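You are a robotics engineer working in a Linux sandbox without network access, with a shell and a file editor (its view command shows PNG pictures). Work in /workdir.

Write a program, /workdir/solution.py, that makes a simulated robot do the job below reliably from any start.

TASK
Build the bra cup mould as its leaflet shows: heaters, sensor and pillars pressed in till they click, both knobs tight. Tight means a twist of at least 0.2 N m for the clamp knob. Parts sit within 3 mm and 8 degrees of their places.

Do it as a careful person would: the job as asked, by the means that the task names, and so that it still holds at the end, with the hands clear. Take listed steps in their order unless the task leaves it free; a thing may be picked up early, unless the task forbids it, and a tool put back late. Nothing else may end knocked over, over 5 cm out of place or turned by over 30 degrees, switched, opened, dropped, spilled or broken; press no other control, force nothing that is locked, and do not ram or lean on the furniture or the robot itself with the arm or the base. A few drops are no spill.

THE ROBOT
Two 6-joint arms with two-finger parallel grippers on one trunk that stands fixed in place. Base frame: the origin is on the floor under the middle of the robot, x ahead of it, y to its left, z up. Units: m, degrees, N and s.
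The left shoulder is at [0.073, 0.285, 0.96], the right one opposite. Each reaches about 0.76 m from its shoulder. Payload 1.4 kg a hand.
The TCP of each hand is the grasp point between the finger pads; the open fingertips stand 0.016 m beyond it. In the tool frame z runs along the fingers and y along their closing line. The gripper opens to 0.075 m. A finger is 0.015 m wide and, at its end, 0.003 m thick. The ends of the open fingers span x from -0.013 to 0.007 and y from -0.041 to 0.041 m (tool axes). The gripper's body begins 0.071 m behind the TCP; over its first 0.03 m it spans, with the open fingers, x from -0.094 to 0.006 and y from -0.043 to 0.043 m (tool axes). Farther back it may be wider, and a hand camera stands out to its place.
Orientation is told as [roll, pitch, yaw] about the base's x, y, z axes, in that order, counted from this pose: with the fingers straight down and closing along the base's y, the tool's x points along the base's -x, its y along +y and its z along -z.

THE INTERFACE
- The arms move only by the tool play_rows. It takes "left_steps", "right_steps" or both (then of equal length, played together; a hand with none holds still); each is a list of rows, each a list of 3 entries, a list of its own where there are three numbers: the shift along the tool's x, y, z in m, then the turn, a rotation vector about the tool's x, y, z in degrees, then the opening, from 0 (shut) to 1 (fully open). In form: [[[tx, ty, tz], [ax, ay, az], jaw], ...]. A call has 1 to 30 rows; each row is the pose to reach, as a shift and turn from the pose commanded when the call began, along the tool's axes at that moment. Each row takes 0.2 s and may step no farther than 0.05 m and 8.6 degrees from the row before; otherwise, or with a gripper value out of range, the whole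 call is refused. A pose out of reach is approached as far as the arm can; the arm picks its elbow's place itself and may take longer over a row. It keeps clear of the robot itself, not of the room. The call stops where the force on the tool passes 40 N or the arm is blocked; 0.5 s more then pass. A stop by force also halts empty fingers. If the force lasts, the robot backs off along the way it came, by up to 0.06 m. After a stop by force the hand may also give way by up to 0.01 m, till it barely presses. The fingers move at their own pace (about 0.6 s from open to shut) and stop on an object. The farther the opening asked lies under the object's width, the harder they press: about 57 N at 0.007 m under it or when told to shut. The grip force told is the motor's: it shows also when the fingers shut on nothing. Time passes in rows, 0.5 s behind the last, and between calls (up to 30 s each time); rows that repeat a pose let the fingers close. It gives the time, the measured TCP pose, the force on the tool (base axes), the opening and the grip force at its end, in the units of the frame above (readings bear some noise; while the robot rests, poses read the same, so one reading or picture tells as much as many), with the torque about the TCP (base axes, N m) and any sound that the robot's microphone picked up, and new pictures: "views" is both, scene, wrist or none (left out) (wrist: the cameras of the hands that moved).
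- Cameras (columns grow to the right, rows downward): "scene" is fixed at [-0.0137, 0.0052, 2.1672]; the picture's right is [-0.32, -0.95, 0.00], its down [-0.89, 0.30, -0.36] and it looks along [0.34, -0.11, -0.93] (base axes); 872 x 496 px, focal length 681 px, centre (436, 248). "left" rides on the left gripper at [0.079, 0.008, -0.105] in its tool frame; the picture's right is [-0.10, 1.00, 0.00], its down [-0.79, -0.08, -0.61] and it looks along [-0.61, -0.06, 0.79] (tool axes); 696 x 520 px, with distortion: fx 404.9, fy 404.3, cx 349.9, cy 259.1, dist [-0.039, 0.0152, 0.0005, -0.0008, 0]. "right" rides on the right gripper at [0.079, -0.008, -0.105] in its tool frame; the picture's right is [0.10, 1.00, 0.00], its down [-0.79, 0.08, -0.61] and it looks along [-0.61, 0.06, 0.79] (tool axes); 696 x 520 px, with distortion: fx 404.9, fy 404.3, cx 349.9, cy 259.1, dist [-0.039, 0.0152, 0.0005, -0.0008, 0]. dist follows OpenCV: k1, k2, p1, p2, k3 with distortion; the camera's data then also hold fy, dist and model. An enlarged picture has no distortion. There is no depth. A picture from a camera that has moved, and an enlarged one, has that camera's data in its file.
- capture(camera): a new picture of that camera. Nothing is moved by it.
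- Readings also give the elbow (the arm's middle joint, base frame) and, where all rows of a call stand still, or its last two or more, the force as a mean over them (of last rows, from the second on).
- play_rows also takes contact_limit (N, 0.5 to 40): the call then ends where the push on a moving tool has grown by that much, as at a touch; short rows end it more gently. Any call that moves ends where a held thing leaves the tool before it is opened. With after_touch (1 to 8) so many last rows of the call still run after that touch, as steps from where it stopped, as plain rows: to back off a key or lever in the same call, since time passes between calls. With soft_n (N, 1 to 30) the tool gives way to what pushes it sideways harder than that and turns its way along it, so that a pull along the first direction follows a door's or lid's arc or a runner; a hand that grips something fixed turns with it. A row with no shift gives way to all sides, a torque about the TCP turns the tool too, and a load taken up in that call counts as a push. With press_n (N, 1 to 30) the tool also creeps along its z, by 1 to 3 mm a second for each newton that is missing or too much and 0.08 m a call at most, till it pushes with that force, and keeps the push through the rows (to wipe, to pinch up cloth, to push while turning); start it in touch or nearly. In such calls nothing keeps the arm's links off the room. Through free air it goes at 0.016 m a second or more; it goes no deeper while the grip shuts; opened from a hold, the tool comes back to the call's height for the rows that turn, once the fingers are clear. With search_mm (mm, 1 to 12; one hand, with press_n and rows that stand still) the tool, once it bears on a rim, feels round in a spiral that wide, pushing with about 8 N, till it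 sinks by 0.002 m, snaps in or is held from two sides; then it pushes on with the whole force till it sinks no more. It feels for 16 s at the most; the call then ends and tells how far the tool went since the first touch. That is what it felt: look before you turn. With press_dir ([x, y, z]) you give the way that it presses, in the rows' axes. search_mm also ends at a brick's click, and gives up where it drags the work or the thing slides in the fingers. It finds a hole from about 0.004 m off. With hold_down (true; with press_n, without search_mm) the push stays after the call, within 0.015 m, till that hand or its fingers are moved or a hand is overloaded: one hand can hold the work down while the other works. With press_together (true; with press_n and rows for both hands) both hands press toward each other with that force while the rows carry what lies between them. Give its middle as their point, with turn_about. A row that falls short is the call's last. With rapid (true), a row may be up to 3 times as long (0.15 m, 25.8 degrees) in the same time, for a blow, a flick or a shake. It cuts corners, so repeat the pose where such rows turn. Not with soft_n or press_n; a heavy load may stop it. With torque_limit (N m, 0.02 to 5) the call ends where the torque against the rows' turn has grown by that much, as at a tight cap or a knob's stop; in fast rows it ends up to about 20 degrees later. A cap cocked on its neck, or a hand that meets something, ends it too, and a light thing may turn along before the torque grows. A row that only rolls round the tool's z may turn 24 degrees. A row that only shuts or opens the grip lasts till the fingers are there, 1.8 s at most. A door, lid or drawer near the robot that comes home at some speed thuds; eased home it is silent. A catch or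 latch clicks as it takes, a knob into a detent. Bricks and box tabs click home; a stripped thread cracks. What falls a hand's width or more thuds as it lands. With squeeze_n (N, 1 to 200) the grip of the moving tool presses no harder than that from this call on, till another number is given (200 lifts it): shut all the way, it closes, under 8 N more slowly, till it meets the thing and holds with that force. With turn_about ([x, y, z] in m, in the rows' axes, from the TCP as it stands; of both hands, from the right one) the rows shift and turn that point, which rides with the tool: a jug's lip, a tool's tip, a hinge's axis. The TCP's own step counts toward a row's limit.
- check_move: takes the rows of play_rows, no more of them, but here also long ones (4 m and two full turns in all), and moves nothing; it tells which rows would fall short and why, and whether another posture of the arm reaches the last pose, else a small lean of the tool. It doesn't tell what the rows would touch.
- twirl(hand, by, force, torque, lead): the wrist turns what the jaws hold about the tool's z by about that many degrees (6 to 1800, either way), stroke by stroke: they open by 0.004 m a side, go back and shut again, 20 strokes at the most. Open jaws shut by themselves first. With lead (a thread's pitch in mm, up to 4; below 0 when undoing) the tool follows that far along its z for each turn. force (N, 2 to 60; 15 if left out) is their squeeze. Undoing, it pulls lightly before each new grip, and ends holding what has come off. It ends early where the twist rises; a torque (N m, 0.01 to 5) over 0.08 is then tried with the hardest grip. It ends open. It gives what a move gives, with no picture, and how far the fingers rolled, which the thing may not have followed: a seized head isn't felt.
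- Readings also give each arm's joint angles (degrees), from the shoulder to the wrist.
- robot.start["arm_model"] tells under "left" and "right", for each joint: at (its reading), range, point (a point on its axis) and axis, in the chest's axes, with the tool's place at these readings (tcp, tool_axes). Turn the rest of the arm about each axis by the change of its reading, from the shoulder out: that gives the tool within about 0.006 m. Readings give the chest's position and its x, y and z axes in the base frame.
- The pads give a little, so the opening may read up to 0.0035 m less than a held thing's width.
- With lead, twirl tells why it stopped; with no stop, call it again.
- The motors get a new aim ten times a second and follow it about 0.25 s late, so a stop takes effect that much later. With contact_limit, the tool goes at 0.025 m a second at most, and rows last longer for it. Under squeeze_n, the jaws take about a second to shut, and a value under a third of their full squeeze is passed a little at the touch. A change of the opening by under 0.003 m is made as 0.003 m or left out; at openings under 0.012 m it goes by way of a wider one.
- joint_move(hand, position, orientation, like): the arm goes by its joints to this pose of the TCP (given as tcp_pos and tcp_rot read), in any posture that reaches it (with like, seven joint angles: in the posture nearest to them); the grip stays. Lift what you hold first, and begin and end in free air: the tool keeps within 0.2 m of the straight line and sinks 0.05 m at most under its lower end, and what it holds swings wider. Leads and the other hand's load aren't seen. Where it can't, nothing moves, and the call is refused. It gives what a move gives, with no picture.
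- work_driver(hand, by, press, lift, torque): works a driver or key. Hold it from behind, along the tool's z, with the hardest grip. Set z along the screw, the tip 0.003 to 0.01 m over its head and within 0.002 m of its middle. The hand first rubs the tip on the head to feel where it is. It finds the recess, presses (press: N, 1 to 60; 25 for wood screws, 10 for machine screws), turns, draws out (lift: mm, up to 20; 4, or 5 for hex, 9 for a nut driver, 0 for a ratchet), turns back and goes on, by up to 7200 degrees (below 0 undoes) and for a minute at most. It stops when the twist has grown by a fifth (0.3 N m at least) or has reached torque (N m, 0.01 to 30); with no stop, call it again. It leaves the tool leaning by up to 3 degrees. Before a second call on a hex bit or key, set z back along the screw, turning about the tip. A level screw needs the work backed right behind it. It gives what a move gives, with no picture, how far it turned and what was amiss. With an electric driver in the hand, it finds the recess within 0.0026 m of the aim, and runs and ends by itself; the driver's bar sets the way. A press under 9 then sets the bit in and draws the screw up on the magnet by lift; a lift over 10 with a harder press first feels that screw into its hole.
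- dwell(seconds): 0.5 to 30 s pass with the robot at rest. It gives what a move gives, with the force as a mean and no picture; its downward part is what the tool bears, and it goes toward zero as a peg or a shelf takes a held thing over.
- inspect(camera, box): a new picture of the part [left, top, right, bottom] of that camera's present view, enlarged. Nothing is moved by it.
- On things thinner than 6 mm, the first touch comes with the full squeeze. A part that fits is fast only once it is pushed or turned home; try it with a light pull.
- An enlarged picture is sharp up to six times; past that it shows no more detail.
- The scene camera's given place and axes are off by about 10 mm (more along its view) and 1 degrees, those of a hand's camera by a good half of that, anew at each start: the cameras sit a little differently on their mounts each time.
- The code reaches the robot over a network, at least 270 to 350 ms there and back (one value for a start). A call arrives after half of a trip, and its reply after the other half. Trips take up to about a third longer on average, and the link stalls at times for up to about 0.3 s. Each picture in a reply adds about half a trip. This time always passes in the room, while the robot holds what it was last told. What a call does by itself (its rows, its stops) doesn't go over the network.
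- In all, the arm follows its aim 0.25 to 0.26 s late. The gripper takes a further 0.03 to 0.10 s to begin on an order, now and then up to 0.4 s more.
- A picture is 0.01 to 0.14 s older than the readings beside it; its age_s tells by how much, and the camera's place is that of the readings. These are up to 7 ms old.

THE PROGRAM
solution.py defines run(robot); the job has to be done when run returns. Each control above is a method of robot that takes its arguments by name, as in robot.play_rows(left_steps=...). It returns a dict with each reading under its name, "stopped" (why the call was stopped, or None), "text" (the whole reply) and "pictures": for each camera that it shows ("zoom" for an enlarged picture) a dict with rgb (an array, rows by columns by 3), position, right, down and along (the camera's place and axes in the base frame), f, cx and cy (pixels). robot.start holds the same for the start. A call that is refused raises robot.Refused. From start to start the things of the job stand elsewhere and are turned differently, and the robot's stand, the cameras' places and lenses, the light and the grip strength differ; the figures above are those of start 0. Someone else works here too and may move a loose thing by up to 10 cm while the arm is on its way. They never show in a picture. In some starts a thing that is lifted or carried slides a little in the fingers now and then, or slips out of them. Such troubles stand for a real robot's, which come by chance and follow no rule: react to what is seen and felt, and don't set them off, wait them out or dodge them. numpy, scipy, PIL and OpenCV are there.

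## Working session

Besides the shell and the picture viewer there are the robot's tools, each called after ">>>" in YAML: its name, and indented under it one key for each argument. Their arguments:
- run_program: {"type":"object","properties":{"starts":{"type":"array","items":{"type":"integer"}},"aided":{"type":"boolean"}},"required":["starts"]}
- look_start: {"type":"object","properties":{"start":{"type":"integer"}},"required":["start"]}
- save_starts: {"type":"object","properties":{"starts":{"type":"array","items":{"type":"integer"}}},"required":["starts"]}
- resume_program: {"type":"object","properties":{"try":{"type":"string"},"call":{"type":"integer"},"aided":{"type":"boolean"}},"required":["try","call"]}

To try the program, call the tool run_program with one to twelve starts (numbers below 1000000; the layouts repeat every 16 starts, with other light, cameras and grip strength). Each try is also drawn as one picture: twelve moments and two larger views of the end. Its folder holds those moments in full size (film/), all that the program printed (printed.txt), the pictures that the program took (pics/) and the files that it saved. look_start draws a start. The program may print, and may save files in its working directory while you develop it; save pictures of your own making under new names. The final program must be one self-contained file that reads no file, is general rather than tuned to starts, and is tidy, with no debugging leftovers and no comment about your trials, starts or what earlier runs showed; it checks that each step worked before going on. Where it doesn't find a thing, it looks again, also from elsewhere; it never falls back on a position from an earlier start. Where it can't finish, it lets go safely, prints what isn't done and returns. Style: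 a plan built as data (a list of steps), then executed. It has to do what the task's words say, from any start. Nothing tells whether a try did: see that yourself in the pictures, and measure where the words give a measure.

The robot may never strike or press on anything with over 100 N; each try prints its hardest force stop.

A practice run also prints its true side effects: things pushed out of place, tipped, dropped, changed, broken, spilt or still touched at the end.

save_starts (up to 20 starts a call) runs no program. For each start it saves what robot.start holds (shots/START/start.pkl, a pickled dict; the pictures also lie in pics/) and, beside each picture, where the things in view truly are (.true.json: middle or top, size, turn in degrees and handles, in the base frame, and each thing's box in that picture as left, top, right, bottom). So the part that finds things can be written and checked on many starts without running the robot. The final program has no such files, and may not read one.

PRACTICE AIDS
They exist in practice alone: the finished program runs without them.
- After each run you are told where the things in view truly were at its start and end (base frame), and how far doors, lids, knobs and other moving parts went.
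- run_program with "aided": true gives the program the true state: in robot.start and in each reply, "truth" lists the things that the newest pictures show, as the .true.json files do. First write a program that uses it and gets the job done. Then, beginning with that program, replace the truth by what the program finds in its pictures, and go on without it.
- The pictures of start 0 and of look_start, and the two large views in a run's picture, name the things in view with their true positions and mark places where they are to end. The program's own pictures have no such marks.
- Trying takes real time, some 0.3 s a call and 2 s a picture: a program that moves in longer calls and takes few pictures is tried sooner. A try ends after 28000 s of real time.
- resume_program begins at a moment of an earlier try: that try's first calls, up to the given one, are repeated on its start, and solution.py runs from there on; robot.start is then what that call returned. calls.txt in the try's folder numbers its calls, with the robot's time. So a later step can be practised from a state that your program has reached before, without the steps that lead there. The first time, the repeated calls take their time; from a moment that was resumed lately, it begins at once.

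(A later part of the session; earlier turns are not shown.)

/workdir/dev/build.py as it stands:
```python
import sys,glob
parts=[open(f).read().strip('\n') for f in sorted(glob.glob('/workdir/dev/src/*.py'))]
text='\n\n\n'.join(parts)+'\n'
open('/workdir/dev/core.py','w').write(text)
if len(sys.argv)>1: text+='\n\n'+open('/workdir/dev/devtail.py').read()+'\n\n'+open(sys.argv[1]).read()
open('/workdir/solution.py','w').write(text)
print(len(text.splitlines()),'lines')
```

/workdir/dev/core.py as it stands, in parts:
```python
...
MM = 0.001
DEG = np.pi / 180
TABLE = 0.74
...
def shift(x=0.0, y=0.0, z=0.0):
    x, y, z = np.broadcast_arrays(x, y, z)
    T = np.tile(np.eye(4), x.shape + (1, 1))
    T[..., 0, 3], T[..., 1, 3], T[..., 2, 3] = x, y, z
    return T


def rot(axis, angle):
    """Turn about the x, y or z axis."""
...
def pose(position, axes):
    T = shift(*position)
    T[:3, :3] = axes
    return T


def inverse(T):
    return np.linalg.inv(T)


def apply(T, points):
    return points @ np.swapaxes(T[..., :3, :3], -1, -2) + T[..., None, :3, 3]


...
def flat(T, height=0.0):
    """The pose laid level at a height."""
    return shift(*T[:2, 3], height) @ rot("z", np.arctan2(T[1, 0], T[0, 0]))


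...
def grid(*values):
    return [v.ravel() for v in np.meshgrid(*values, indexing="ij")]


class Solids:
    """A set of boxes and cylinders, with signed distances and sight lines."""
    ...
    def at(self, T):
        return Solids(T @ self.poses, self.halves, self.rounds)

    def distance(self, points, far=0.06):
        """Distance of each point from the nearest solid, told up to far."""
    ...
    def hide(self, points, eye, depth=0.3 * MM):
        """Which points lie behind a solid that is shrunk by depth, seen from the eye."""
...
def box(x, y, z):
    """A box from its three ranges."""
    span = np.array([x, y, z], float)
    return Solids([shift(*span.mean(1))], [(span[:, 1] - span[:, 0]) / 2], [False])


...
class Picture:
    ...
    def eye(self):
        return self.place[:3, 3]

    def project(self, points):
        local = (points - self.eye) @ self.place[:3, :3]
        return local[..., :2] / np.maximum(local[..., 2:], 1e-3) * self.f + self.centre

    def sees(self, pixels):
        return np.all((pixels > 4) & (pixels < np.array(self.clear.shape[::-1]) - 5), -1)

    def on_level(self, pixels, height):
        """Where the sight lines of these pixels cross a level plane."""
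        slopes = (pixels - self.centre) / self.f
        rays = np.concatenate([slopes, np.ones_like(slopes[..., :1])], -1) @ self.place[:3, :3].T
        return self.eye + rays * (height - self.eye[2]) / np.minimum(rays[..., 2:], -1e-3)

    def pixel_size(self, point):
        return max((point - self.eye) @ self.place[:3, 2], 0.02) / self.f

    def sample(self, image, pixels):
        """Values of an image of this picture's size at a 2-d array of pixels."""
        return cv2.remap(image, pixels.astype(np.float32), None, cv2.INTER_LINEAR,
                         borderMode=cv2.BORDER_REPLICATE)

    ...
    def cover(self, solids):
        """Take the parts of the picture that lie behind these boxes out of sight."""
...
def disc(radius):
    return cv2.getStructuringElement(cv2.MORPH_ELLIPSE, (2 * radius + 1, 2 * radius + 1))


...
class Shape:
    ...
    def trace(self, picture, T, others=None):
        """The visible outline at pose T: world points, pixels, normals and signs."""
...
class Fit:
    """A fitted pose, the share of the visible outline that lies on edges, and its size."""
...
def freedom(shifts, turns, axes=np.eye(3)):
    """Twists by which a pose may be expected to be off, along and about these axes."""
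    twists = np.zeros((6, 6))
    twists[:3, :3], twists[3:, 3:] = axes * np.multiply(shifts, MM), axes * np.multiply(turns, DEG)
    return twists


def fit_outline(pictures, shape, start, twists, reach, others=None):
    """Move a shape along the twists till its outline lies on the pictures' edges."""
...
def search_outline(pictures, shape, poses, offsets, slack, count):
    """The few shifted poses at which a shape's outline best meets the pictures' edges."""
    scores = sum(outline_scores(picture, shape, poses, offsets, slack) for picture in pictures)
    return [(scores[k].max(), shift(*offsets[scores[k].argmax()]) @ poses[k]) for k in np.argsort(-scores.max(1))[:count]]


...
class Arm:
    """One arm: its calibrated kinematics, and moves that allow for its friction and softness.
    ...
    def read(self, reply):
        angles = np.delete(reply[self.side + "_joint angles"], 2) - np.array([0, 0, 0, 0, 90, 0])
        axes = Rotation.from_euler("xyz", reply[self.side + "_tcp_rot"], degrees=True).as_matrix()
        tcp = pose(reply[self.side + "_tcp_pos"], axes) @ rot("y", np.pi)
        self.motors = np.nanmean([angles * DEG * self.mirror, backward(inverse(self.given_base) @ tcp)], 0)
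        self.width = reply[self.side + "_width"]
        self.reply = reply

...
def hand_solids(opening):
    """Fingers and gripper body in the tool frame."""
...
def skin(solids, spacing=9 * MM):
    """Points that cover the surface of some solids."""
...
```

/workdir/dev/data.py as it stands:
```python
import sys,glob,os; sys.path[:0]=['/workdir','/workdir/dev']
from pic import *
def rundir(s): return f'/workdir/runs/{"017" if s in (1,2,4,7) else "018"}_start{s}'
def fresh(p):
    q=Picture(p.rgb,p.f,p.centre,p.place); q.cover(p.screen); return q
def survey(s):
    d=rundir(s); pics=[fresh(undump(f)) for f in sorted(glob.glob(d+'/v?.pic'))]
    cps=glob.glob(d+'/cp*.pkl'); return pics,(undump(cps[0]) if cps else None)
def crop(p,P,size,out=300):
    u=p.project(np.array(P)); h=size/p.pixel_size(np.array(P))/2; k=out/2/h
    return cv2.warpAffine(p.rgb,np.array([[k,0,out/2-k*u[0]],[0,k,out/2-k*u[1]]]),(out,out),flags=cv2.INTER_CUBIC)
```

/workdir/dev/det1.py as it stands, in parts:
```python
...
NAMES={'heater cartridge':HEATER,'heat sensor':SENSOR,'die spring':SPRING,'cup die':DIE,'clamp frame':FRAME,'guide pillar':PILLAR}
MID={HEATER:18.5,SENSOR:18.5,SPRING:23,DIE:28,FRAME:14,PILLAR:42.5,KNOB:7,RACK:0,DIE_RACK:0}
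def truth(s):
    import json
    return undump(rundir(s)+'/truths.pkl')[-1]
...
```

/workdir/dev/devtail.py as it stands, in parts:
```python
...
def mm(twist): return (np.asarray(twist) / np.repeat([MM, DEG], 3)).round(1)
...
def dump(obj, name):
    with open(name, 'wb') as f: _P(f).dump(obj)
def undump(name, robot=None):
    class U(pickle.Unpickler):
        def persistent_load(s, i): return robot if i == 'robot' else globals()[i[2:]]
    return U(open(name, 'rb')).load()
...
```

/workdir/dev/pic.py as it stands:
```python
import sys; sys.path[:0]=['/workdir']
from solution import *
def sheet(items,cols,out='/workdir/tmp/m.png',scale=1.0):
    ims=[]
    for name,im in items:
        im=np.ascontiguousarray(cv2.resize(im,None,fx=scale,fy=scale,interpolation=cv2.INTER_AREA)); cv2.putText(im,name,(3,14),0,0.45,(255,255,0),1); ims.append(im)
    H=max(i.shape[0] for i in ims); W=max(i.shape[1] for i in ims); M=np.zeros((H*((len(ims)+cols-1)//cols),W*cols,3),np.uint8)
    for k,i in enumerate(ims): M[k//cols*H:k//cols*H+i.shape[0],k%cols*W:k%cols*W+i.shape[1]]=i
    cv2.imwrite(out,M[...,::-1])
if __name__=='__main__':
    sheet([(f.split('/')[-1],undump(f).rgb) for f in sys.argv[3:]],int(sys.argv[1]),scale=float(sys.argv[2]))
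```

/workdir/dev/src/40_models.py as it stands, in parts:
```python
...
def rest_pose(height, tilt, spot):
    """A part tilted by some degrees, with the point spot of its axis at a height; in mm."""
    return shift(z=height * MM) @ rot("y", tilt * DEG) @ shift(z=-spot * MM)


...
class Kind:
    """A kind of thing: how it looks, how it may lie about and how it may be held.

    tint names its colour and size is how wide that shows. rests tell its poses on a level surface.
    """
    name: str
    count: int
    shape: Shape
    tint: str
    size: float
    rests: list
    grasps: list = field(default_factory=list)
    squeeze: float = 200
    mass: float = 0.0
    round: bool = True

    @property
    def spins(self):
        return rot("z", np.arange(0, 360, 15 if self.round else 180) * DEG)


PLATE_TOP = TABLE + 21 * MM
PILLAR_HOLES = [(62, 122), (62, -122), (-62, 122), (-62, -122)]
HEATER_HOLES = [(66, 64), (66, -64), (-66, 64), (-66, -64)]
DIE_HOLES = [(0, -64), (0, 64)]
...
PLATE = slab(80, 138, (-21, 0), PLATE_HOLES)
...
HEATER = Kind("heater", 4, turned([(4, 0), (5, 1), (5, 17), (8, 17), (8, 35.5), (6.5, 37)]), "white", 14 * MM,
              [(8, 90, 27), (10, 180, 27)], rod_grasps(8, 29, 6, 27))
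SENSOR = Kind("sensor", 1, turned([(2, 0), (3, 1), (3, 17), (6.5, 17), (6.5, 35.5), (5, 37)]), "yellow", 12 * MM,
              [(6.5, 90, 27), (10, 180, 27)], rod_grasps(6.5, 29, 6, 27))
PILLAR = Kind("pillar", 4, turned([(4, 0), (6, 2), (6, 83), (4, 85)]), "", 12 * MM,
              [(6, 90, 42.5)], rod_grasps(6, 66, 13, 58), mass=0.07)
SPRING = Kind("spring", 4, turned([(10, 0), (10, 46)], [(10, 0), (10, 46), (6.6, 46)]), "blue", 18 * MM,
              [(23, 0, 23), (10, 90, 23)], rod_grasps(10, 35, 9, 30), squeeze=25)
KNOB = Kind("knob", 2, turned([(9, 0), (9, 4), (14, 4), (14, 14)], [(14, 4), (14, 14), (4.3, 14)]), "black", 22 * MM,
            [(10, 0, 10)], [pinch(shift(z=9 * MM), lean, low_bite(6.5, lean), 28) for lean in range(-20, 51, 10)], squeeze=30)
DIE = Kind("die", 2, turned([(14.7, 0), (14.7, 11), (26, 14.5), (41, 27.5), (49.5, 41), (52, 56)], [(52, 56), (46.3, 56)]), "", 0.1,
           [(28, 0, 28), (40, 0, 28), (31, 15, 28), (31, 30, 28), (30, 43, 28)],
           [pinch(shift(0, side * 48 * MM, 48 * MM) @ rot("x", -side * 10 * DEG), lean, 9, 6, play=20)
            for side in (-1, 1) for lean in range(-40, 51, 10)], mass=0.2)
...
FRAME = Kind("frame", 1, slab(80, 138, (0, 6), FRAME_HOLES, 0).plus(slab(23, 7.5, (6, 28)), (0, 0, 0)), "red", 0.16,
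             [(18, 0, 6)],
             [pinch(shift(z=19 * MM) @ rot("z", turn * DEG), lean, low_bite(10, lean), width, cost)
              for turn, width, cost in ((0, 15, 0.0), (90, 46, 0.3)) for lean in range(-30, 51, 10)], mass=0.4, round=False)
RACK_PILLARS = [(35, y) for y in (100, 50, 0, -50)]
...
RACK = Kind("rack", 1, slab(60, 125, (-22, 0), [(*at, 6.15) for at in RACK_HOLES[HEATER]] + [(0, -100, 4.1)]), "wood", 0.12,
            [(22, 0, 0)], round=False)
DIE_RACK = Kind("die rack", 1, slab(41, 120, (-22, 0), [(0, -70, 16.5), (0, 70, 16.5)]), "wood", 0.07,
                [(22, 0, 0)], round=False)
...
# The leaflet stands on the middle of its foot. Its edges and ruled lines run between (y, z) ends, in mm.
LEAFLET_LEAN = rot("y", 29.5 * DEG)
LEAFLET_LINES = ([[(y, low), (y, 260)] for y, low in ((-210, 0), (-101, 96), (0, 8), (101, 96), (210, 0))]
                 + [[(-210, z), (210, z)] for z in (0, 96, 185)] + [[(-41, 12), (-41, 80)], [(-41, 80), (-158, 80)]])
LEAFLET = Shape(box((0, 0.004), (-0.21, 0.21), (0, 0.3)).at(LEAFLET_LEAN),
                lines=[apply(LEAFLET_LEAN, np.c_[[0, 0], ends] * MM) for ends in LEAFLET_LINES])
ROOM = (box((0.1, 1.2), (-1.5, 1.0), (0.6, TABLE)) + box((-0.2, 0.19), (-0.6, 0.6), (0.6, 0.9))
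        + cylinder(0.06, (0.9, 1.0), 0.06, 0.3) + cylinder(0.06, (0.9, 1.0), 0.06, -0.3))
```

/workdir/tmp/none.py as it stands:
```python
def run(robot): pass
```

View /workdir/tmp/m.png

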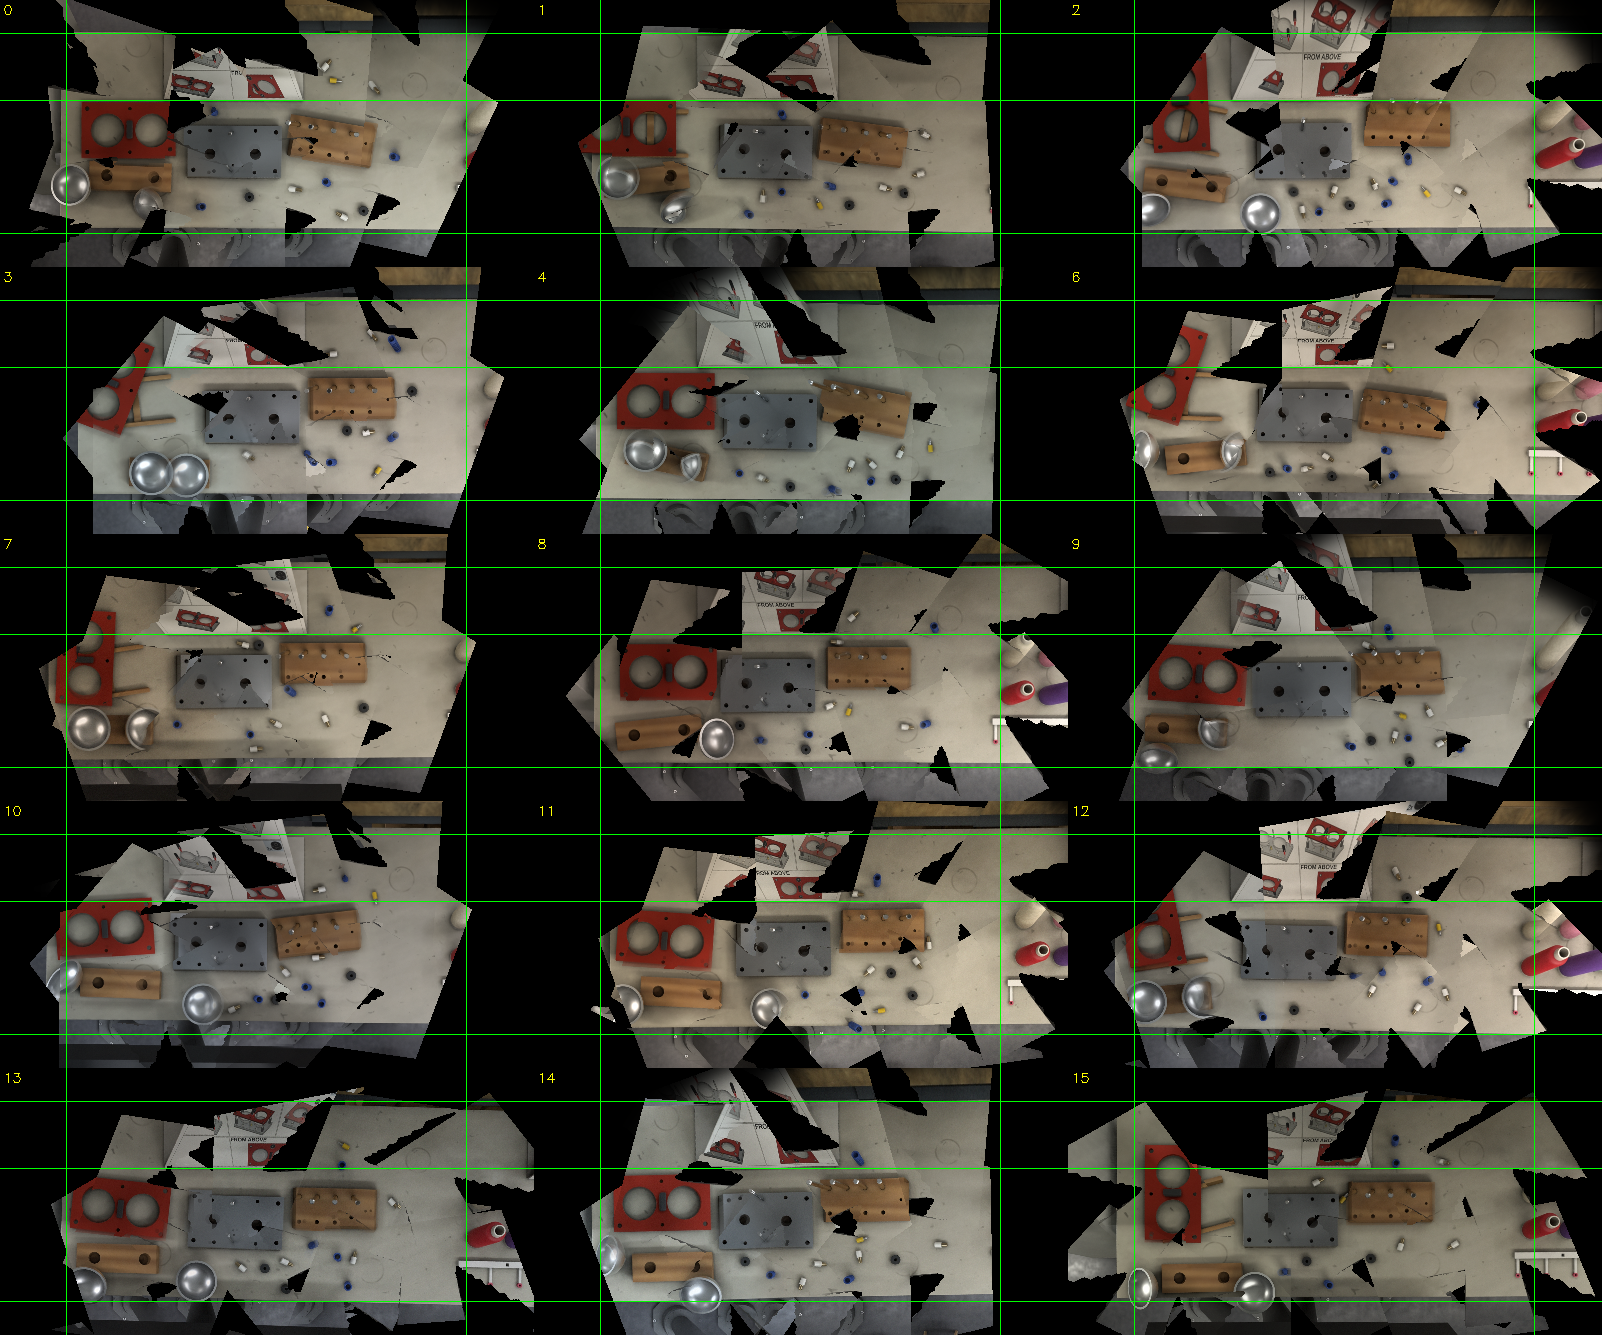

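```bash
cd /workdir
cat > dev/src/45_finding.py <<'EOF'
# ------------------------------------------------------------------ finding things


def overhead(picture, height, step):
    """Pixels of a grid on a level plane round the picture's middle, and which of them show."""
    middle = picture.on_level(picture.centre * [1, 0.7], height)
    middle = picture.eye + (middle - picture.eye) * min(1.0, 0.5 / np.linalg.norm(middle - picture.eye))
    radius = np.clip(1.1 * np.linalg.norm(middle - picture.eye), 0.15, 0.32)
    x, y = np.meshgrid(*[np.arange(v - radius, v + radius, step) for v in middle[:2]])
    points = np.stack([x, y, np.full(x.shape, height)], -1)
    pixels = picture.project(points)
    steep = picture.eye[2] - height > 0.3 * np.linalg.norm(points - picture.eye, axis=2)
    return points, pixels, picture.sees(pixels) & steep & (picture.sample(picture.clear, pixels) > 0)


def tint_map(tone, shown, tint, table_tone):
    """How much each pixel has of a tint: 1 is just enough."""
    red, green, blue = np.moveaxis(tone - table_tone, -1, 0)
    if tint in ("white", "black"):
        light = (red + green + blue) / 3
        coarse = np.where(shown, light, np.median(light[shown]))[::3, ::3]
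        around = cv2.medianBlur(np.clip(128 + 60 * coarse, 0, 255).astype(np.uint8), 15)
        contrast = light - (cv2.resize(around, light.shape[::-1]) - 128.0) / 60
        colourless = np.abs(red - blue) < 0.25
        return colourless * np.clip(contrast / (0.1 if tint == "white" else -0.4), -1, 2.5)
    return np.clip({"blue": (blue - red) / 0.35,
                    "yellow": (green - blue - np.abs(red - green)) / 0.35,
                    "red": (red - green - np.abs(green - blue)) / 0.2,
                    "wood": np.minimum(red - green, green - blue) / 0.07}[tint], 0, 2.5)


def seeds(picture, kind, level, table_tone):
    """Points at which a thing of this kind may show: by its colour, or else all over."""
    step = max(kind.size / 12, 1.2 * MM)
    points, pixels, shown = overhead(picture, level + kind.rests[0][0] * MM, step)
    if not shown.any():
        return np.zeros((0, 3))
    if not kind.tint:
        every = int(0.06 / step)
        return points[::every, ::every][cv2.dilate(shown.astype(np.uint8), disc(every // 3))[::every, ::every] > 0]
    amount = shown * tint_map(picture.sample(picture.tone, pixels), shown, kind.tint, table_tone)
    amount = cv2.GaussianBlur(amount.astype(np.float32), (0, 0), 0.3 * kind.size / step)
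    peaks = (amount > 0.7) & (amount >= cv2.dilate(amount, disc(int(0.9 * kind.size / step))))
    return points[peaks][np.argsort(-amount[peaks])]


def slack_of(kind, scale=1.0):
    """How far a thing's pose may be off from where it was thought to lie."""
    if kind is DIE:
        return freedom([4 * scale] * 3, [6 * scale] * 3)
    if kind.round:
        return freedom([3 * scale, 3 * scale, 1.2], [1.5, 1.5, 6 * scale])
    return freedom([4 * scale, 4 * scale, 1.5], [1.5 if kind is FRAME else 0.3] * 2 + [2 * scale])


def sightings(picture, kind, level, points, others):
    """Fits of things of a kind that rest on a level near some points, the best first."""
    spread, step = kind.spread
    offsets = np.stack(grid(*[np.arange(-spread, spread + 1e-6, step) * MM] * 2, [0.0]), 1)
    guesses = []
    for pixel in picture.project(points):
        poses = []
        for height, tilt, spot in kind.rests:
            headings = np.arange(0, 360, 4 if not kind.round else 15 if tilt % 180 else 360) * DEG
            place = picture.on_level(pixel, level + height * MM)
            poses += list(shift(*place[:2], level) @ rot("z", headings) @ rest_pose(height, tilt, spot))
        guesses += search_outline([picture], kind.shape, poses, offsets, 0.7 * step * MM, 3)
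    guesses.sort(key=lambda guess: -guess[0])
    fits = [fit_outline([picture], kind.shape, T, slack_of(kind), 1.2 * step * MM, others)
            for score, T in guesses[:3 * kind.count + 6] if score > 0.15]
    return sorted(fits, key=lambda fit: -fit.merit)


@dataclass(eq=False)
class Thing:
    """A thing on the bench. seat is its pose on the plate once it is fitted there."""
    kind: Kind
    pose: np.ndarray
    merit: float = 0.0
    seat: np.ndarray = None

    @property
    def solids(self):
        return self.kind.shape.solids.at(self.pose)

    @property
    def middle(self):
        return (self.pose @ shift(z=self.kind.rests[0][2] * MM))[:3, 3]
EOF
python3 - <<'EOF'
def sub(f,a,b,n=1):
    s=open(f).read(); assert s.count(a)>=1,(f,a); open(f,'w').write(s.replace(a,b))
M='/workdir/dev/src/40_models.py'
sub(M,'''    round: bool = True

''','''    round: bool = True

    @property
    def spread(self):
        """How widely and in what steps its outline is sought round a first guess, in mm."""
        if not self.tint:
            return 32, 6.4 if self.size > 0.03 else 4
        return (72, 8) if self.size > 0.03 else (4.5, 2.25)

''')
sub(M,"box((0, 0.004), (-0.21, 0.21), (0, 0.3)).at(LEAFLET_LEAN)","box((0, 0.15), (-0.21, 0.21), (0, 0.3)).at(LEAFLET_LEAN)")
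sub(M,'''ROOM = (''','''# What stands round the table, seen from the plate as it first lies: a column, other work and a shelf.
NEIGHBOURS = (box((-0.15, 0.5), (0.515, 1.0), (-0.7, 1.2)) + box((-0.4, 0.5), (-1.3, -0.69), (-0.1, 0.19))
              + box((0.37, 0.9), (-1.3, 1.0), (-0.1, 0.2)))
ROOM = (''')
sub(M,'''[(28, 0, 28), (40, 0, 28), (31, 15, 28), (31, 30, 28), (30, 43, 28)]''','''[(30, 0, 28), (40, 0, 28), (31, 22, 28), (30, 43, 28)]''')
EOF
cat > dev/src/70_bench.py <<'EOF'
# ------------------------------------------------------------------ the bench


class Bench:
    """What is known of the work table, and how the arms look at it."""

    def __init__(self, robot):
        self.arms = {side: Arm(robot, side) for side in ("right", "left")}
        self.plate = self.first_plate = self.leaflet = None
        self.fixtures = Solids()
        self.unknown = box((0.22, 1.2), (-1.0, 0.7), (TABLE, 0.85))
        self.things = []
        self.table_tones = {}
        self.chance = np.random.default_rng(0)

    def loose(self, kind):
        return [thing for thing in self.things if thing.kind is kind and thing.seat is None]

    def solids(self, without=()):
        """Everything on the table."""
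        solids = self.fixtures if self.plate is None else self.fixtures + PLATE.solids.at(self.plate)
        return sum((thing.solids for thing in self.things if thing not in without), solids)

    def obstacles(self, arm, without=()):
        other = next(other for other in self.arms.values() if other is not arm)
        return ROOM + self.unknown + self.solids(without) + arm_solids(other)

    def on_table(self, points, margin=0.0):
        x, y = apply(inverse(self.leaflet), points)[:, 0], apply(inverse(self.first_plate), points)[:, 1]
        return (x > TABLE_FRONT + margin) & (x < TABLE_REAR - margin) & (y > -0.68 + margin) & (y < 0.5 - margin)

    def look(self, arm, box=None):
        picture = arm.look(box)
        picture.cover(hand_solids(arm.width).at(arm.tool))
        return picture

    def detect(self, picture, side, kind, level=TABLE):
        """Note the things of a kind that a picture shows on a level."""
        others = self.solids(self.loose(kind) + (self.loose(DIE_RACK) if kind is DIE else []))
        points = seeds(picture, kind, level, np.median(self.table_tones[side], 0))
        points = points[self.on_table(points, -0.04) & (others.distance(points) > 2 * MM)]
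        points = points[~others.hide(points, picture.eye)]
        if level > TABLE:
            points = points[others.distance(points * [1, 1, 0] + level * Z) < MM]
        for fit in sightings(picture, kind, level, points[:15] if kind.tint else points, others):
            thing = Thing(kind, fit.pose, fit.merit)
            inside = np.mean(others.distance(skin(thing.solids)) < -3 * MM)
            twins = [twin for twin in self.loose(kind) if np.linalg.norm(twin.middle - thing.middle) < 0.85 * kind.size]
            if fit.support > 0.3 and fit.count > 30 and inside < 0.02 and all(twin.merit < fit.merit for twin in twins):
                self.things = [other for other in self.things if other not in twins] + [thing]
                thing.fit = fit  # dev

    def learn_table_tone(self, picture, side):
        points, pixels, shown = overhead(picture, TABLE, 0.01)
        tones, points = picture.sample(picture.tone, pixels)[shown], points[shown]
        bare = self.on_table(points, 0.02) & ~self.solids().hide(points, picture.eye) & (np.ptp(tones, axis=1) < 0.35)
        self.table_tones.setdefault(side, []).extend(tones[bare][::5])

    def find_leaflet(self, pictures):
        poses = [flat(self.plate, TABLE) @ shift(0.148)]
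        offsets = np.stack(grid(np.arange(-0.05, 0.051, 0.003), np.arange(-0.08, 0.081, 0.004), [0.0]), 1)
        _, T = search_outline(pictures, LEAFLET, poses, offsets, 3 * MM, 1)[0]
        fit = fit_outline(pictures, LEAFLET, T, freedom([3, 3, 1], [0.1, 1, 0.3]), 4 * MM)
        self.leaflet, self.first_plate = flat(fit.pose, TABLE), self.plate
        self.fixtures = LEAFLET.solids.at(self.leaflet) + NEIGHBOURS.at(self.plate)
        return fit.support > 0.4
EOF
sed -i 's/^LEAFLET_LEAN = /TABLE_FRONT, TABLE_REAR = -0.385, 0.21\nLEAFLET_LEAN = /' dev/src/40_models.py
python3 dev/build.py tmp/none.py
cat > dev/det3.py <<'EOF'
import sys; sys.path[:0]=['/workdir/dev']
from data import *
from det1 import NAMES,MID,truth
def offline(s,verbose=True):
    pics,B0=survey(s); B=Bench.__new__(Bench); B.arms=B0.arms; B.plate=B0.plate; B.things=[]; B.table_tones={}; B.unknown=Solids(); B.fixtures=Solids()
    B.find_leaflet(pics); sides=['right']*6+['left']*3
    for p,side in zip(pics,sides): B.learn_table_tone(p,side)
    tr=truth(s); out=[]
    for kind in (RACK,FRAME,DIE_RACK,DIE,SPRING,KNOB,SENSOR,HEATER):
        t0=time.time()
        for p,side in zip(pics,sides): B.detect(p,side,kind)
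        ts=sorted(B.loose(kind),key=lambda t:-t.merit); line=f'{s} {kind.name:8s} {time.time()-t0:4.1f}s'
        for i,t in enumerate(ts[:kind.count+2]):
            c=(t.pose@shift(z=MID[kind]*MM))[:3,3]
            ds=[np.array(x['centre'])-c for x in tr if NAMES.get(x['name']) is kind]
            d=min(ds,key=np.linalg.norm)/MM if ds else np.zeros(3)
            line+=(' ||' if i==kind.count else ' ')+('%.2f/%d'%(t.fit.support,t.fit.count))+('' if np.linalg.norm(d)<40 else '!')
        for t in ts[kind.count:]: B.things.remove(t)
        if kind is RACK:
            for t in ts[:1]: B.things+=[Thing(PILLAR,t.pose@shift(x*MM,y*MM,-17.5*MM)) for x,y in RACK_PILLARS]
        print(line,flush=True)
    return pics,B
if __name__=='__main__':
    for s in map(int,sys.argv[1:]):
        pics,B=offline(s); dump(B,f'/workdir/tmp/B{s}.pkl')
EOF
(python3 dev/det3.py 0 1 2 3 4 6 7 > tmp/d1.txt 2>&1 &) ; python3 dev/det3.py 8 9 10 11 12 13 14 15 > tmp/d2.txt 2>&1; sleep 5; cat tmp/d1.txt tmp/d2.txt | sort -k2,3 -s | cut -c1-110 | awk '{k=$2" "($3=="rack"?"rack":""); a[k]=a[k]"\n"$0} END{for(k in a)print a[k]}'
```

```text
1127 lines

4 rack      2.2s 0.80/185
1 rack      2.7s 0.98/207
9 rack      2.8s 0.68/126
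8 rack      3.1s 0.58/202 ||0.31/169
6 rack      3.2s 0.96/171 ||0.32/140
2 rack      3.3s 0.70/73 ||0.33/156
7 rack      3.3s 0.72/122
14 rack      3.3s 0.81/169
0 rack      3.5s 0.99/171 ||0.44/69
13 rack      3.5s 0.84/181 ||0.36/100
11 rack      3.6s 0.72/174
15 rack      3.6s 0.65/185 ||0.30/125
10 rack      4.1s 0.73/156 ||0.81/54
12 rack      4.3s 0.70/171 ||0.33/141
3 rack      4.7s 0.84/129 ||0.37/130

0 die rack  1.3s 0.79/189
1 die rack  1.1s 0.56/239 ||0.33/148
2 die rack  1.9s 0.85/154
3 die rack  2.4s 0.61/31
4 die rack  2.4s
6 die rack  1.6s 0.94/122
7 die rack  1.4s
8 die rack  0.5s 1.00/101
9 die rack  2.2s 0.77/149
10 die rack  4.4s 0.83/148 ||0.33/208
11 die rack  1.7s 0.94/129 ||0.34/242
12 die rack  1.9s 0.66/43 ||0.33/78
13 die rack  1.6s 0.88/140
14 die rack  3.9s 0.90/110
15 die rack  1.9s 0.81/189

1 spring    0.6s 0.97/95 0.95/104 0.93/95! 0.86/89
4 spring    0.6s 1.00/94 0.92/96 0.89/106 0.33/111
11 spring    0.6s 0.97/51 0.94/45! 0.79/100 0.71/96 ||0.53/70!
2 spring    0.7s 0.92/100 0.91/104 0.85/101 0.80/106 ||0.45/56
6 spring    0.7s 0.94/101 0.95/94! 0.92/104 0.87/75
9 spring    0.7s 0.98/92 0.90/96 0.86/101! 0.82/51 ||0.52/82!
14 spring    0.7s 0.95/94 0.95/91 0.88/95 0.35/91
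0 spring    0.8s 0.96/84 0.94/95 0.86/141 0.62/72 ||0.53/62
7 spring    0.8s 0.99/95 0.90/99 0.83/104 0.77/100 ||0.39/84 0.33/84
8 spring    0.8s 0.93/96! 0.85/101 0.87/86 0.79/94! ||0.53/63! 0.32/89
12 spring    0.8s 0.90/99 0.89/66 0.82/95 0.66/39 ||0.35/116 0.34/106
13 spring    0.8s 0.95/100 0.89/99 1.00/35 0.87/94 ||0.51/56 0.44/70
15 spring    0.8s 0.95/89 0.90/96 0.85/95 0.83/100
10 spring    0.9s 0.95/98 0.92/95 0.87/100 0.87/87 ||0.64/68 0.40/77
3 spring    1.0s 0.88/95 0.83/99 0.67/91 0.63/79 ||0.58/59 0.45/71

15 frame     0.9s 0.93/434
0 frame     1.4s 0.89/257
1 frame     1.4s
2 frame     1.4s 0.81/333
6 frame     1.5s 0.91/261
8 frame     1.5s 0.87/442
9 frame     1.5s 0.86/420
10 frame     1.5s 0.86/270
3 frame     1.6s 0.33/235!
12 frame     1.6s 0.82/278
13 frame     1.6s 0.84/372
4 frame     1.7s 0.85/426
7 frame     1.7s 0.73/336
14 frame     1.8s 0.82/409
11 frame     2.5s 0.86/292

8 die      17.0s 0.64/204 0.69/37! ||0.49/112! 0.47/105!
1 die      18.0s 0.85/192 0.53/134! ||0.51/116! 0.45/188!
9 die      18.1s 0.75/120 0.69/220 ||0.60/37! 0.48/174!
13 die      18.6s 0.83/190 0.82/135 ||0.59/129! 0.55/104!
0 die      18.9s 0.88/106 0.69/202 ||0.52/152! 0.48/139!
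2 die      19.4s 0.94/131 0.87/181 ||0.71/43! 0.53/138!
15 die      19.9s 0.87/216 0.76/172 ||0.77/148! 0.72/97!
6 die      20.1s 0.71/96 0.60/152 ||0.55/90! 0.52/97!
12 die      20.6s 0.91/201 0.79/150 ||0.53/202! 0.44/121!
4 die      21.6s 0.76/153 0.47/160! ||0.49/96 0.46/75!
10 die      21.9s 0.88/202 0.88/140 ||0.54/108! 0.47/144!
7 die      22.0s 0.99/192 0.88/189 ||0.56/149! 0.37/109!
3 die      22.3s 0.97/191 0.77/192 ||0.60/194! 0.60/79!
11 die      22.3s 0.96/126 0.89/98 ||0.52/122! 0.47/142!
14 die      22.3s 0.92/204 0.79/168 ||0.57/121! 0.47/246!

0 knob      0.4s 0.94/62 0.86/81 ||0.31/70
8 knob      0.4s 0.96/75 0.85/77 ||0.38/67 0.33/80
9 knob      0.4s 0.87/70 0.80/76
1 knob      0.5s 0.93/69 0.89/82 ||0.42/31 0.37/73
3 knob      0.5s 0.90/76 0.85/71 ||0.40/74 0.33/46
7 knob      0.5s 0.93/70 0.91/50 ||0.32/74 0.31/74
13 knob      0.5s 0.94/74 0.94/36 ||0.46/59 0.33/76
4 knob      0.6s 0.99/75 0.92/80 ||0.35/74
6 knob      0.6s 1.00/76 0.92/74 ||0.36/82 0.33/52
10 knob      0.6s 0.70/78 0.55/54 ||0.38/49 0.35/70
11 knob      0.6s 0.96/74 0.95/76 ||0.37/81 0.31/61
12 knob      0.6s 0.93/78 0.67/76 ||0.33/63 0.32/79
14 knob      0.6s 0.93/76 0.88/80 ||0.32/75 0.31/32
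15 knob      0.6s 0.84/73 0.65/81 ||0.33/81 0.33/59
2 knob      0.7s 0.87/74 0.74/82 ||0.32/81

0 sensor    0.4s 0.65/76
1 sensor    0.4s 0.54/94
3 sensor    0.4s 0.61/106
9 sensor    0.4s 0.50/115
10 sensor    0.4s 0.49/89
13 sensor    0.4s 0.44/93
4 sensor    0.5s 0.67/85
6 sensor    0.5s 0.58/83
7 sensor    0.5s 0.43/85
8 sensor    0.5s 0.57/94
11 sensor    0.5s 0.46/85
14 sensor    0.5s 0.60/89
15 sensor    0.5s 0.71/43
2 sensor    0.6s 0.53/76
12 sensor    0.6s 0.43/97

9 heater    3.2s 0.72/85 0.69/81 0.66/81 0.59/92 ||0.40/32! 0.37/41!
0 heater    3.3s 0.80/67 0.72/88 0.74/60 0.61/106 ||0.31/62! 0.33/38!
8 heater    3.4s 0.75/103 0.64/116 0.64/89 0.44/82! ||0.34/95 0.35/70!
1 heater    3.5s 0.71/107 0.71/93 0.68/101 0.60/109 ||0.40/70! 0.38/90!
4 heater    3.8s 0.71/35 0.61/97 0.58/95 0.55/92 ||0.44/56! 0.38/41!
12 heater    4.1s 0.67/103 0.63/119 0.62/95 0.55/110 ||0.51/87! 0.44/91!
2 heater    4.2s 0.67/106 0.59/102 0.58/104 0.57/93 ||0.42/58 0.34/34!
6 heater    4.2s 0.68/83 0.57/105! 0.57/95 0.45/88! ||0.31/110! 0.31/64!
10 heater    4.3s 0.73/69 0.68/80 0.59/61 0.50/111 ||0.42/61! 0.36/98!
11 heater    4.3s 0.67/94! 0.65/104 0.58/129 0.56/76 ||0.47/98! 0.39/69!
14 heater    4.3s 0.82/79 0.75/108 0.63/96 0.59/78 ||0.48/73! 0.35/104!
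3 heater    4.4s 0.64/85 0.69/31 0.60/74 0.52/63 ||0.44/75! 0.41/100
7 heater    4.4s 0.72/111 0.75/78 0.65/71 0.64/42! ||0.56/111 0.36/80!
13 heater    4.6s 0.64/94 0.63/86 0.63/82 0.52/103 ||0.48/58! 0.46/35!
15 heater    5.0s 0.69/88! 0.67/99 0.59/76 0.46/105 ||0.39/103 0.38/113!
```

```bash
cd /workdir; cat > tmp/a.py <<'EOF'
import sys; sys.path[:0]=['/workdir/dev']
from data import *
from det1 import NAMES,MID,truth
def ocrop(p,t,size,out=240,shape=None):
    P=t.middle; u=p.project(np.array(P)); h=size/p.pixel_size(np.array(P))/2; k=out/2/h
    im=crop(p,P,size,out)
    for v in t.kind.shape.trace(p,t.pose)[1]: cv2.circle(im,tuple(int(x) for x in ((v-u)*k+out/2)*8),7,(0,255,0),-1,cv2.LINE_AA,3)
    return im
if __name__=='__main__':
  ims=[]
  for s in (0,1,2,3,4,6,7,8,9,10,11,12,13,14,15):
    pics,_=survey(s); B=undump(f'/workdir/tmp/B{s}.pkl'); tr=truth(s)
    sp=[np.array(x['centre']) for x in tr if x['name']=='die spring']
    offs=[min((t.middle-c for c in sp),key=np.linalg.norm) for t in B.loose(SPRING)]; off=np.median(offs,0)*[1,1,0]
    print(s,off/MM,[(x['name'][:5],x['centre'],x['tilt']) for x in tr if x['name'] in('cup die','clamp frame')],len(tr))
    for x in tr:
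        if x['name']!='cup die': continue
        c=np.array(x['centre'])+off
        t=min(B.loose(DIE),key=lambda t:np.linalg.norm(t.middle-c))
        if np.linalg.norm(t.middle-c)>0.04: t=Thing(DIE,shift(*c)@shift(z=-0.028)); t.fit=Fit(None,0,0)
        def q(p):
            pts=DIE.shape.trace(p,t.pose)[1]; return len(pts)*fit_outline([p],DIE.shape,t.pose,slack_of(DIE,0.1),MM).support
        p=max(pics,key=q)
        ims.append((f"{s} t{x['tilt']} z{x['centre'][2]} s{t.fit.support:.2f}",ocrop(p,t,0.15)))
  sheet(ims,7)
EOF
python3 tmp/a.py
```

```text
0 [-1.29  8.81  0.  ] [('cup d', [0.377, 0.274, 0.769], 7), ('cup d', [0.336, 0.057, 0.77], 43), ('clamp', [0.55, 0.125, 0.766], 0)] 16
1 [0.99 2.45 0.  ] [('cup d', [0.443, 0.443, 0.78], 0), ('cup d', [0.383, 0.288, 0.77], 43), ('clamp', [0.605, 0.425, 0.766], 0)] 16
2 [ -2.78 -15.1    0.  ] [('cup d', [0.434, 0.317, 0.77], 42), ('cup d', [0.413, -0.014, 0.768], 0), ('clamp', [0.732, 0.228, 0.766], 0)] 16
3 [-20.21  -6.74   0.  ] [('cup d', [0.327, 0.232, 0.78], 0), ('cup d', [0.323, 0.092, 0.78], 0), ('clamp', [0.591, 0.331, 0.766], 0)] 16
4 [-0.53  3.37  0.  ] [('cup d', [0.491, 0.339, 0.78], 0), ('cup d', [0.463, 0.202, 0.78], 0), ('clamp', [0.65, 0.275, 0.766], 0)] 16
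6 [-4.36 -3.29  0.  ] [('cup d', [0.324, 0.423, 0.77], 41), ('cup d', [0.324, 0.188, 0.78], 0), ('clamp', [0.566, 0.376, 0.766], 0)] 16
7 [-7.97  4.81 -0.  ] [('cup d', [0.3, 0.312, 0.78], 0), ('cup d', [0.298, 0.172, 0.78], 0), ('clamp', [0.508, 0.321, 0.766], 0)] 16
8 [-14.12 181.9   -0.  ] [('cup d', [0.295, 0.561, 0.77], 41), ('cup d', [0.334, 0.222, 0.77], 43), ('clamp', [0.533, 0.364, 0.766], 0)] 16
9 [ 1.49 -3.06 -0.  ] [('cup d', [0.405, 0.244, 0.77], 42), ('cup d', [0.469, 0.091, 0.78], 0), ('clamp', [0.637, 0.13, 0.766], 0)] 16
10 [ 9.71 -0.54 -0.  ] [('cup d', [0.323, 0.36, 0.77], 43), ('cup d', [0.266, -0.027, 0.768], 0), ('clamp', [0.486, 0.26, 0.766], 0)] 16
11 [ 1.15 -2.1   0.  ] [('cup d', [0.33, 0.476, 0.769], 7), ('cup d', [0.32, 0.063, 0.768], 0), ('clamp', [0.526, 0.367, 0.766], 0)] 16
12 [ 3.07 -8.71  0.  ] [('cup d', [0.338, 0.331, 0.78], 0), ('cup d', [0.354, 0.192, 0.78], 0), ('clamp', [0.582, 0.326, 0.765], 5)] 16
13 [-19.74   1.03  -0.  ] [('cup d', [0.254, 0.343, 0.771], 20), ('cup d', [0.267, 0.024, 0.768], 0), ('clamp', [0.474, 0.259, 0.766], 0)] 16
14 [16.76 -3.85  0.  ] [('cup d', [0.489, 0.411, 0.77], 41), ('cup d', [0.395, 0.148, 0.771], 19), ('clamp', [0.65, 0.275, 0.766], 0)] 16
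15 [-16.43   6.88  -0.  ] [('cup d', [0.247, 0.439, 0.77], 43), ('cup d', [0.237, 0.125, 0.769], 7), ('clamp', [0.519, 0.364, 0.766], 0)] 16
```

View /workdir/tmp/m.png

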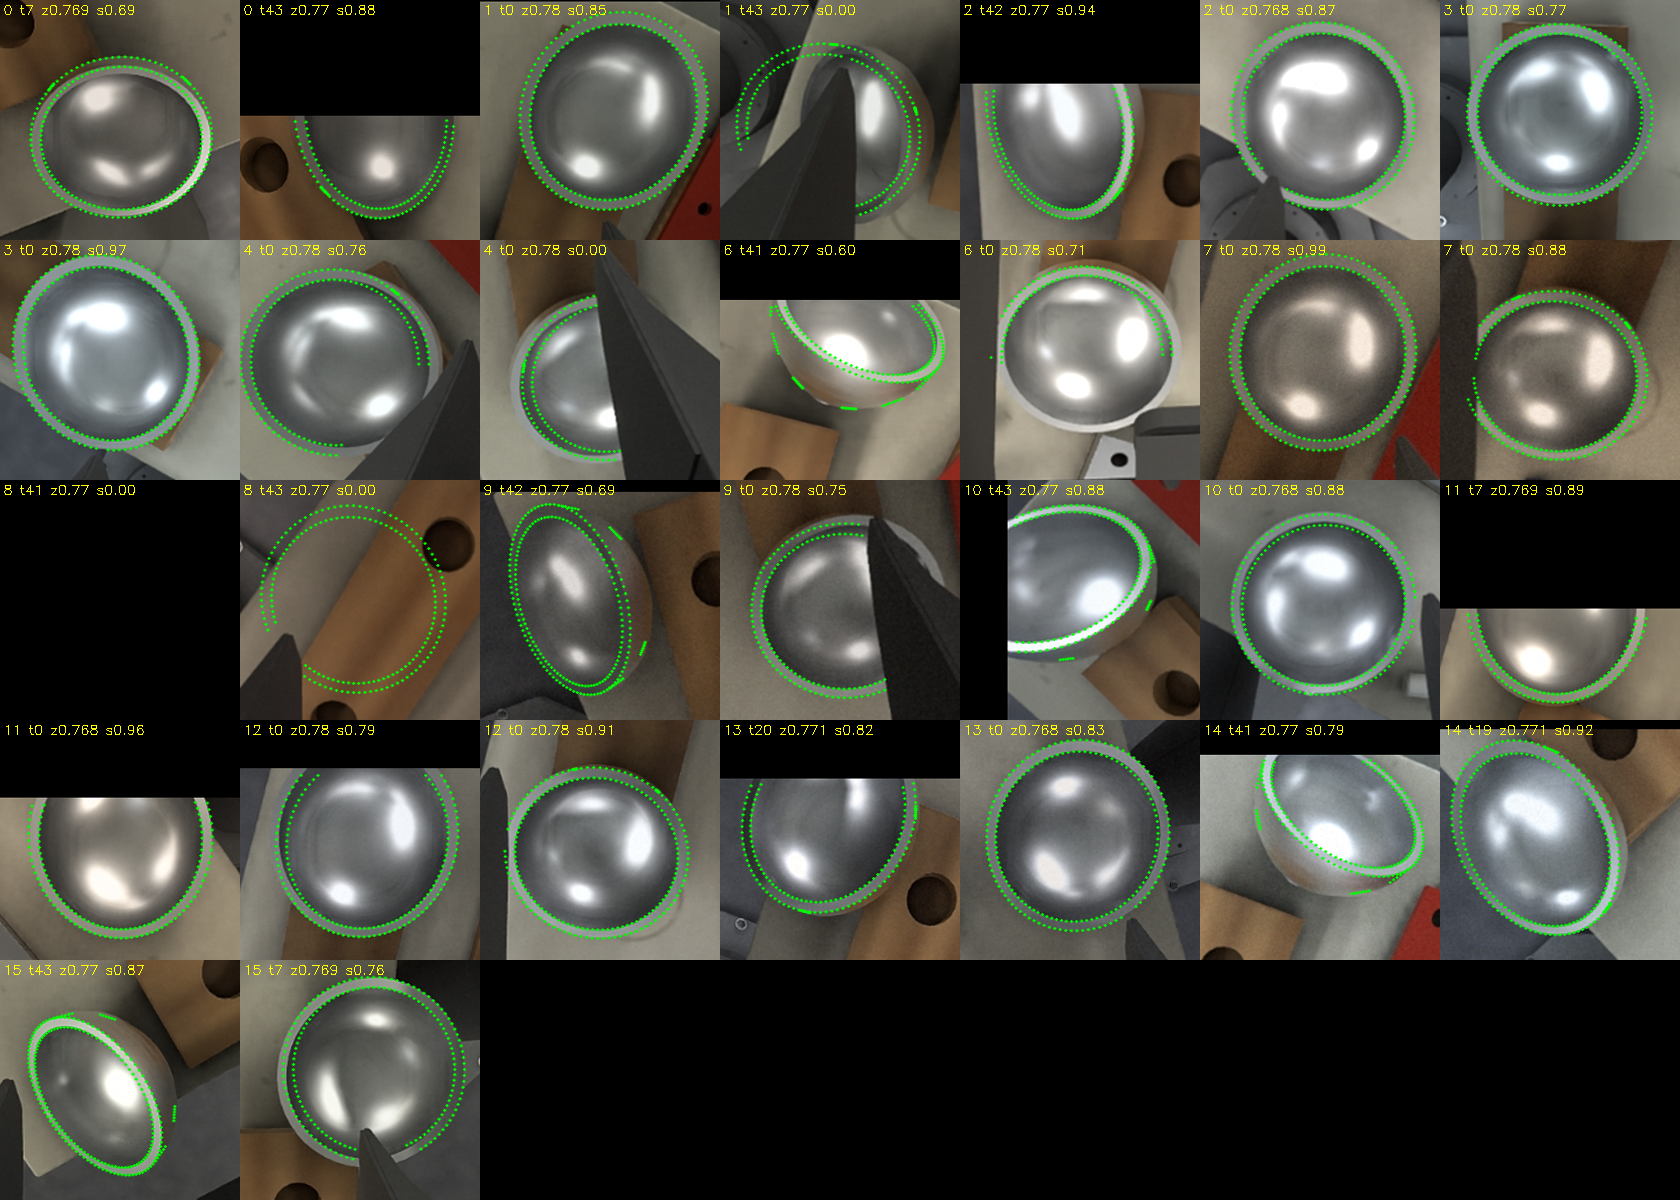

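```bash
cd /workdir; cat > tmp/b.py <<'EOF'
import sys; sys.path[:0]=['/workdir/dev']
from data import *
for s in (8,1,6,11,9):
    T=undump(rundir(s)+'/truths.pkl'); B=undump(f'/workdir/tmp/B{s}.pkl')
    print(s,[x['centre'][:2] for x in T[0] if 'spring' in x['name']],[x['centre'][:2] for x in T[-1] if 'spring' in x['name']]); print('  ',[(t.middle[:2]*1000).round() for t in B.loose(SPRING)])
EOF
python3 tmp/b.py; grep -v "^   #" runs/018_start8/log.txt | tail -30
```

```text
8 [[0.658, -0.437], [0.329, 0.086], [0.345, -0.052], [0.378, -0.414]] [[0.658, -0.437], [0.378, -0.414]]
   [array([330.,  86.]), array([347., -51.]), array([ 381., -415.]), array([ 661., -436.])]
1 [[0.42, -0.038], [0.358, 0.065], [0.65, -0.038], [0.44, -0.189]] [[0.42, -0.038], [0.65, -0.038], [0.44, -0.189]]
   [array([655., -50.]), array([427., -34.]), array([ 437., -188.]), array([373.,  73.])]
6 [[0.336, -0.289], [0.269, -0.31], [0.282, 0.018], [0.483, -0.552]] [[0.336, -0.289], [0.269, -0.31], [0.483, -0.552]]
   [array([ 334., -293.]), array([ 267., -313.]), array([ 477., -555.]), array([282.,  15.])]
11 [[0.359, -0.219], [0.264, -0.188], [0.354, -0.049], [0.685, -0.268]] [[0.359, -0.219], [0.264, -0.188], [0.685, -0.268]]
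   [array([356., -51.]), array([ 265., -190.]), array([ 360., -221.]), array([ 685., -272.])]
9 [[0.448, -0.502], [0.424, -0.321], [0.752, -0.446], [0.415, -0.66]] [[0.448, -0.502], [0.752, -0.446], [0.415, -0.66]]
   [array([ 429., -324.]), array([ 451., -506.]), array([ 417., -663.]), array([ 753., -452.])]
plate [476.95  61.53 761.  ] 2.4986363962047915
right 0 [ 3.04 -0.27 -3.27 -2.15  0.84 -0.72]
right 1 [5.46 1.96 4.31 0.2  0.01 0.09]
right 2 [-1.68 -0.45 -1.42  0.4  -0.44 -0.09]
right 3 [-0.15 -0.04 -0.07 -0.07  0.46  0.08]
right 4 [-1.33  0.86  0.09  0.05 -0.15  0.15]
right 5 [ 0.24 -0.3   0.39 -0.08  0.09  0.06]
right 6 [-0.67 -0.81 -1.65 -0.32  0.29  0.02]
[490.06  66.5  761.  ] 0.4461876868667691 right [ 0.  -0.  -6.8 -0.3  0.1  0. ] [ 0.   -0.96 -1.12  0.57 -0.17  2.23] [ 1.4 -0.7  8.1 -0.3 -0.1  0.1]
view 0.08 -0.03 11.999999999999986 0.31000000000000005
view -0.14 -0.06 0.0 0.31000000000000005
view -0.13 -0.33 0.0 0.31000000000000005
view -0.08 -0.58 0.0 0.3599999999999999
view 0.15 -0.55 11.999999999999986 0.31000000000000005
view 0.13 -0.3 11.999999999999986 0.31000000000000005
left 0 [-3.19 10.63 -0.81 -0.36  0.97  3.14]
left 1 [  0.92 -18.6   10.07  -2.46  -1.14  -1.13]
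left 2 [ 4.34 -8.75  1.06  0.47 -0.32  0.15]
left 3 [ 2.76  0.29  0.54  0.23 -0.23 -0.05]
left 4 [ 0.47 -0.38  0.42  0.1  -0.02  0.05]
left 5 [-0.58  0.1  -1.15  0.16 -0.24 -0.07]
left 6 [ 1.01  0.18 -0.68  0.13  0.26 -0.16]
left 7 [ 2.51  1.78 -0.06 -0.07 -0.43  0.31]
[490.06  66.5  761.  ] 0.4461876868667691 left [ 2.7 -3.2 -4.8  0.2 -1.   0.1] [ 0.45  0.26 -0.42  1.37  0.8   3.72] [-9.  -0.1  4.1  0.2  0.2  0. ]
view -0.14 0.1 0.0 0.31000000000000005
view -0.15 0.38 0.0 0.31000000000000005
view 0.06 0.34 0.0 0.31000000000000005
CHECKPOINT 73
```

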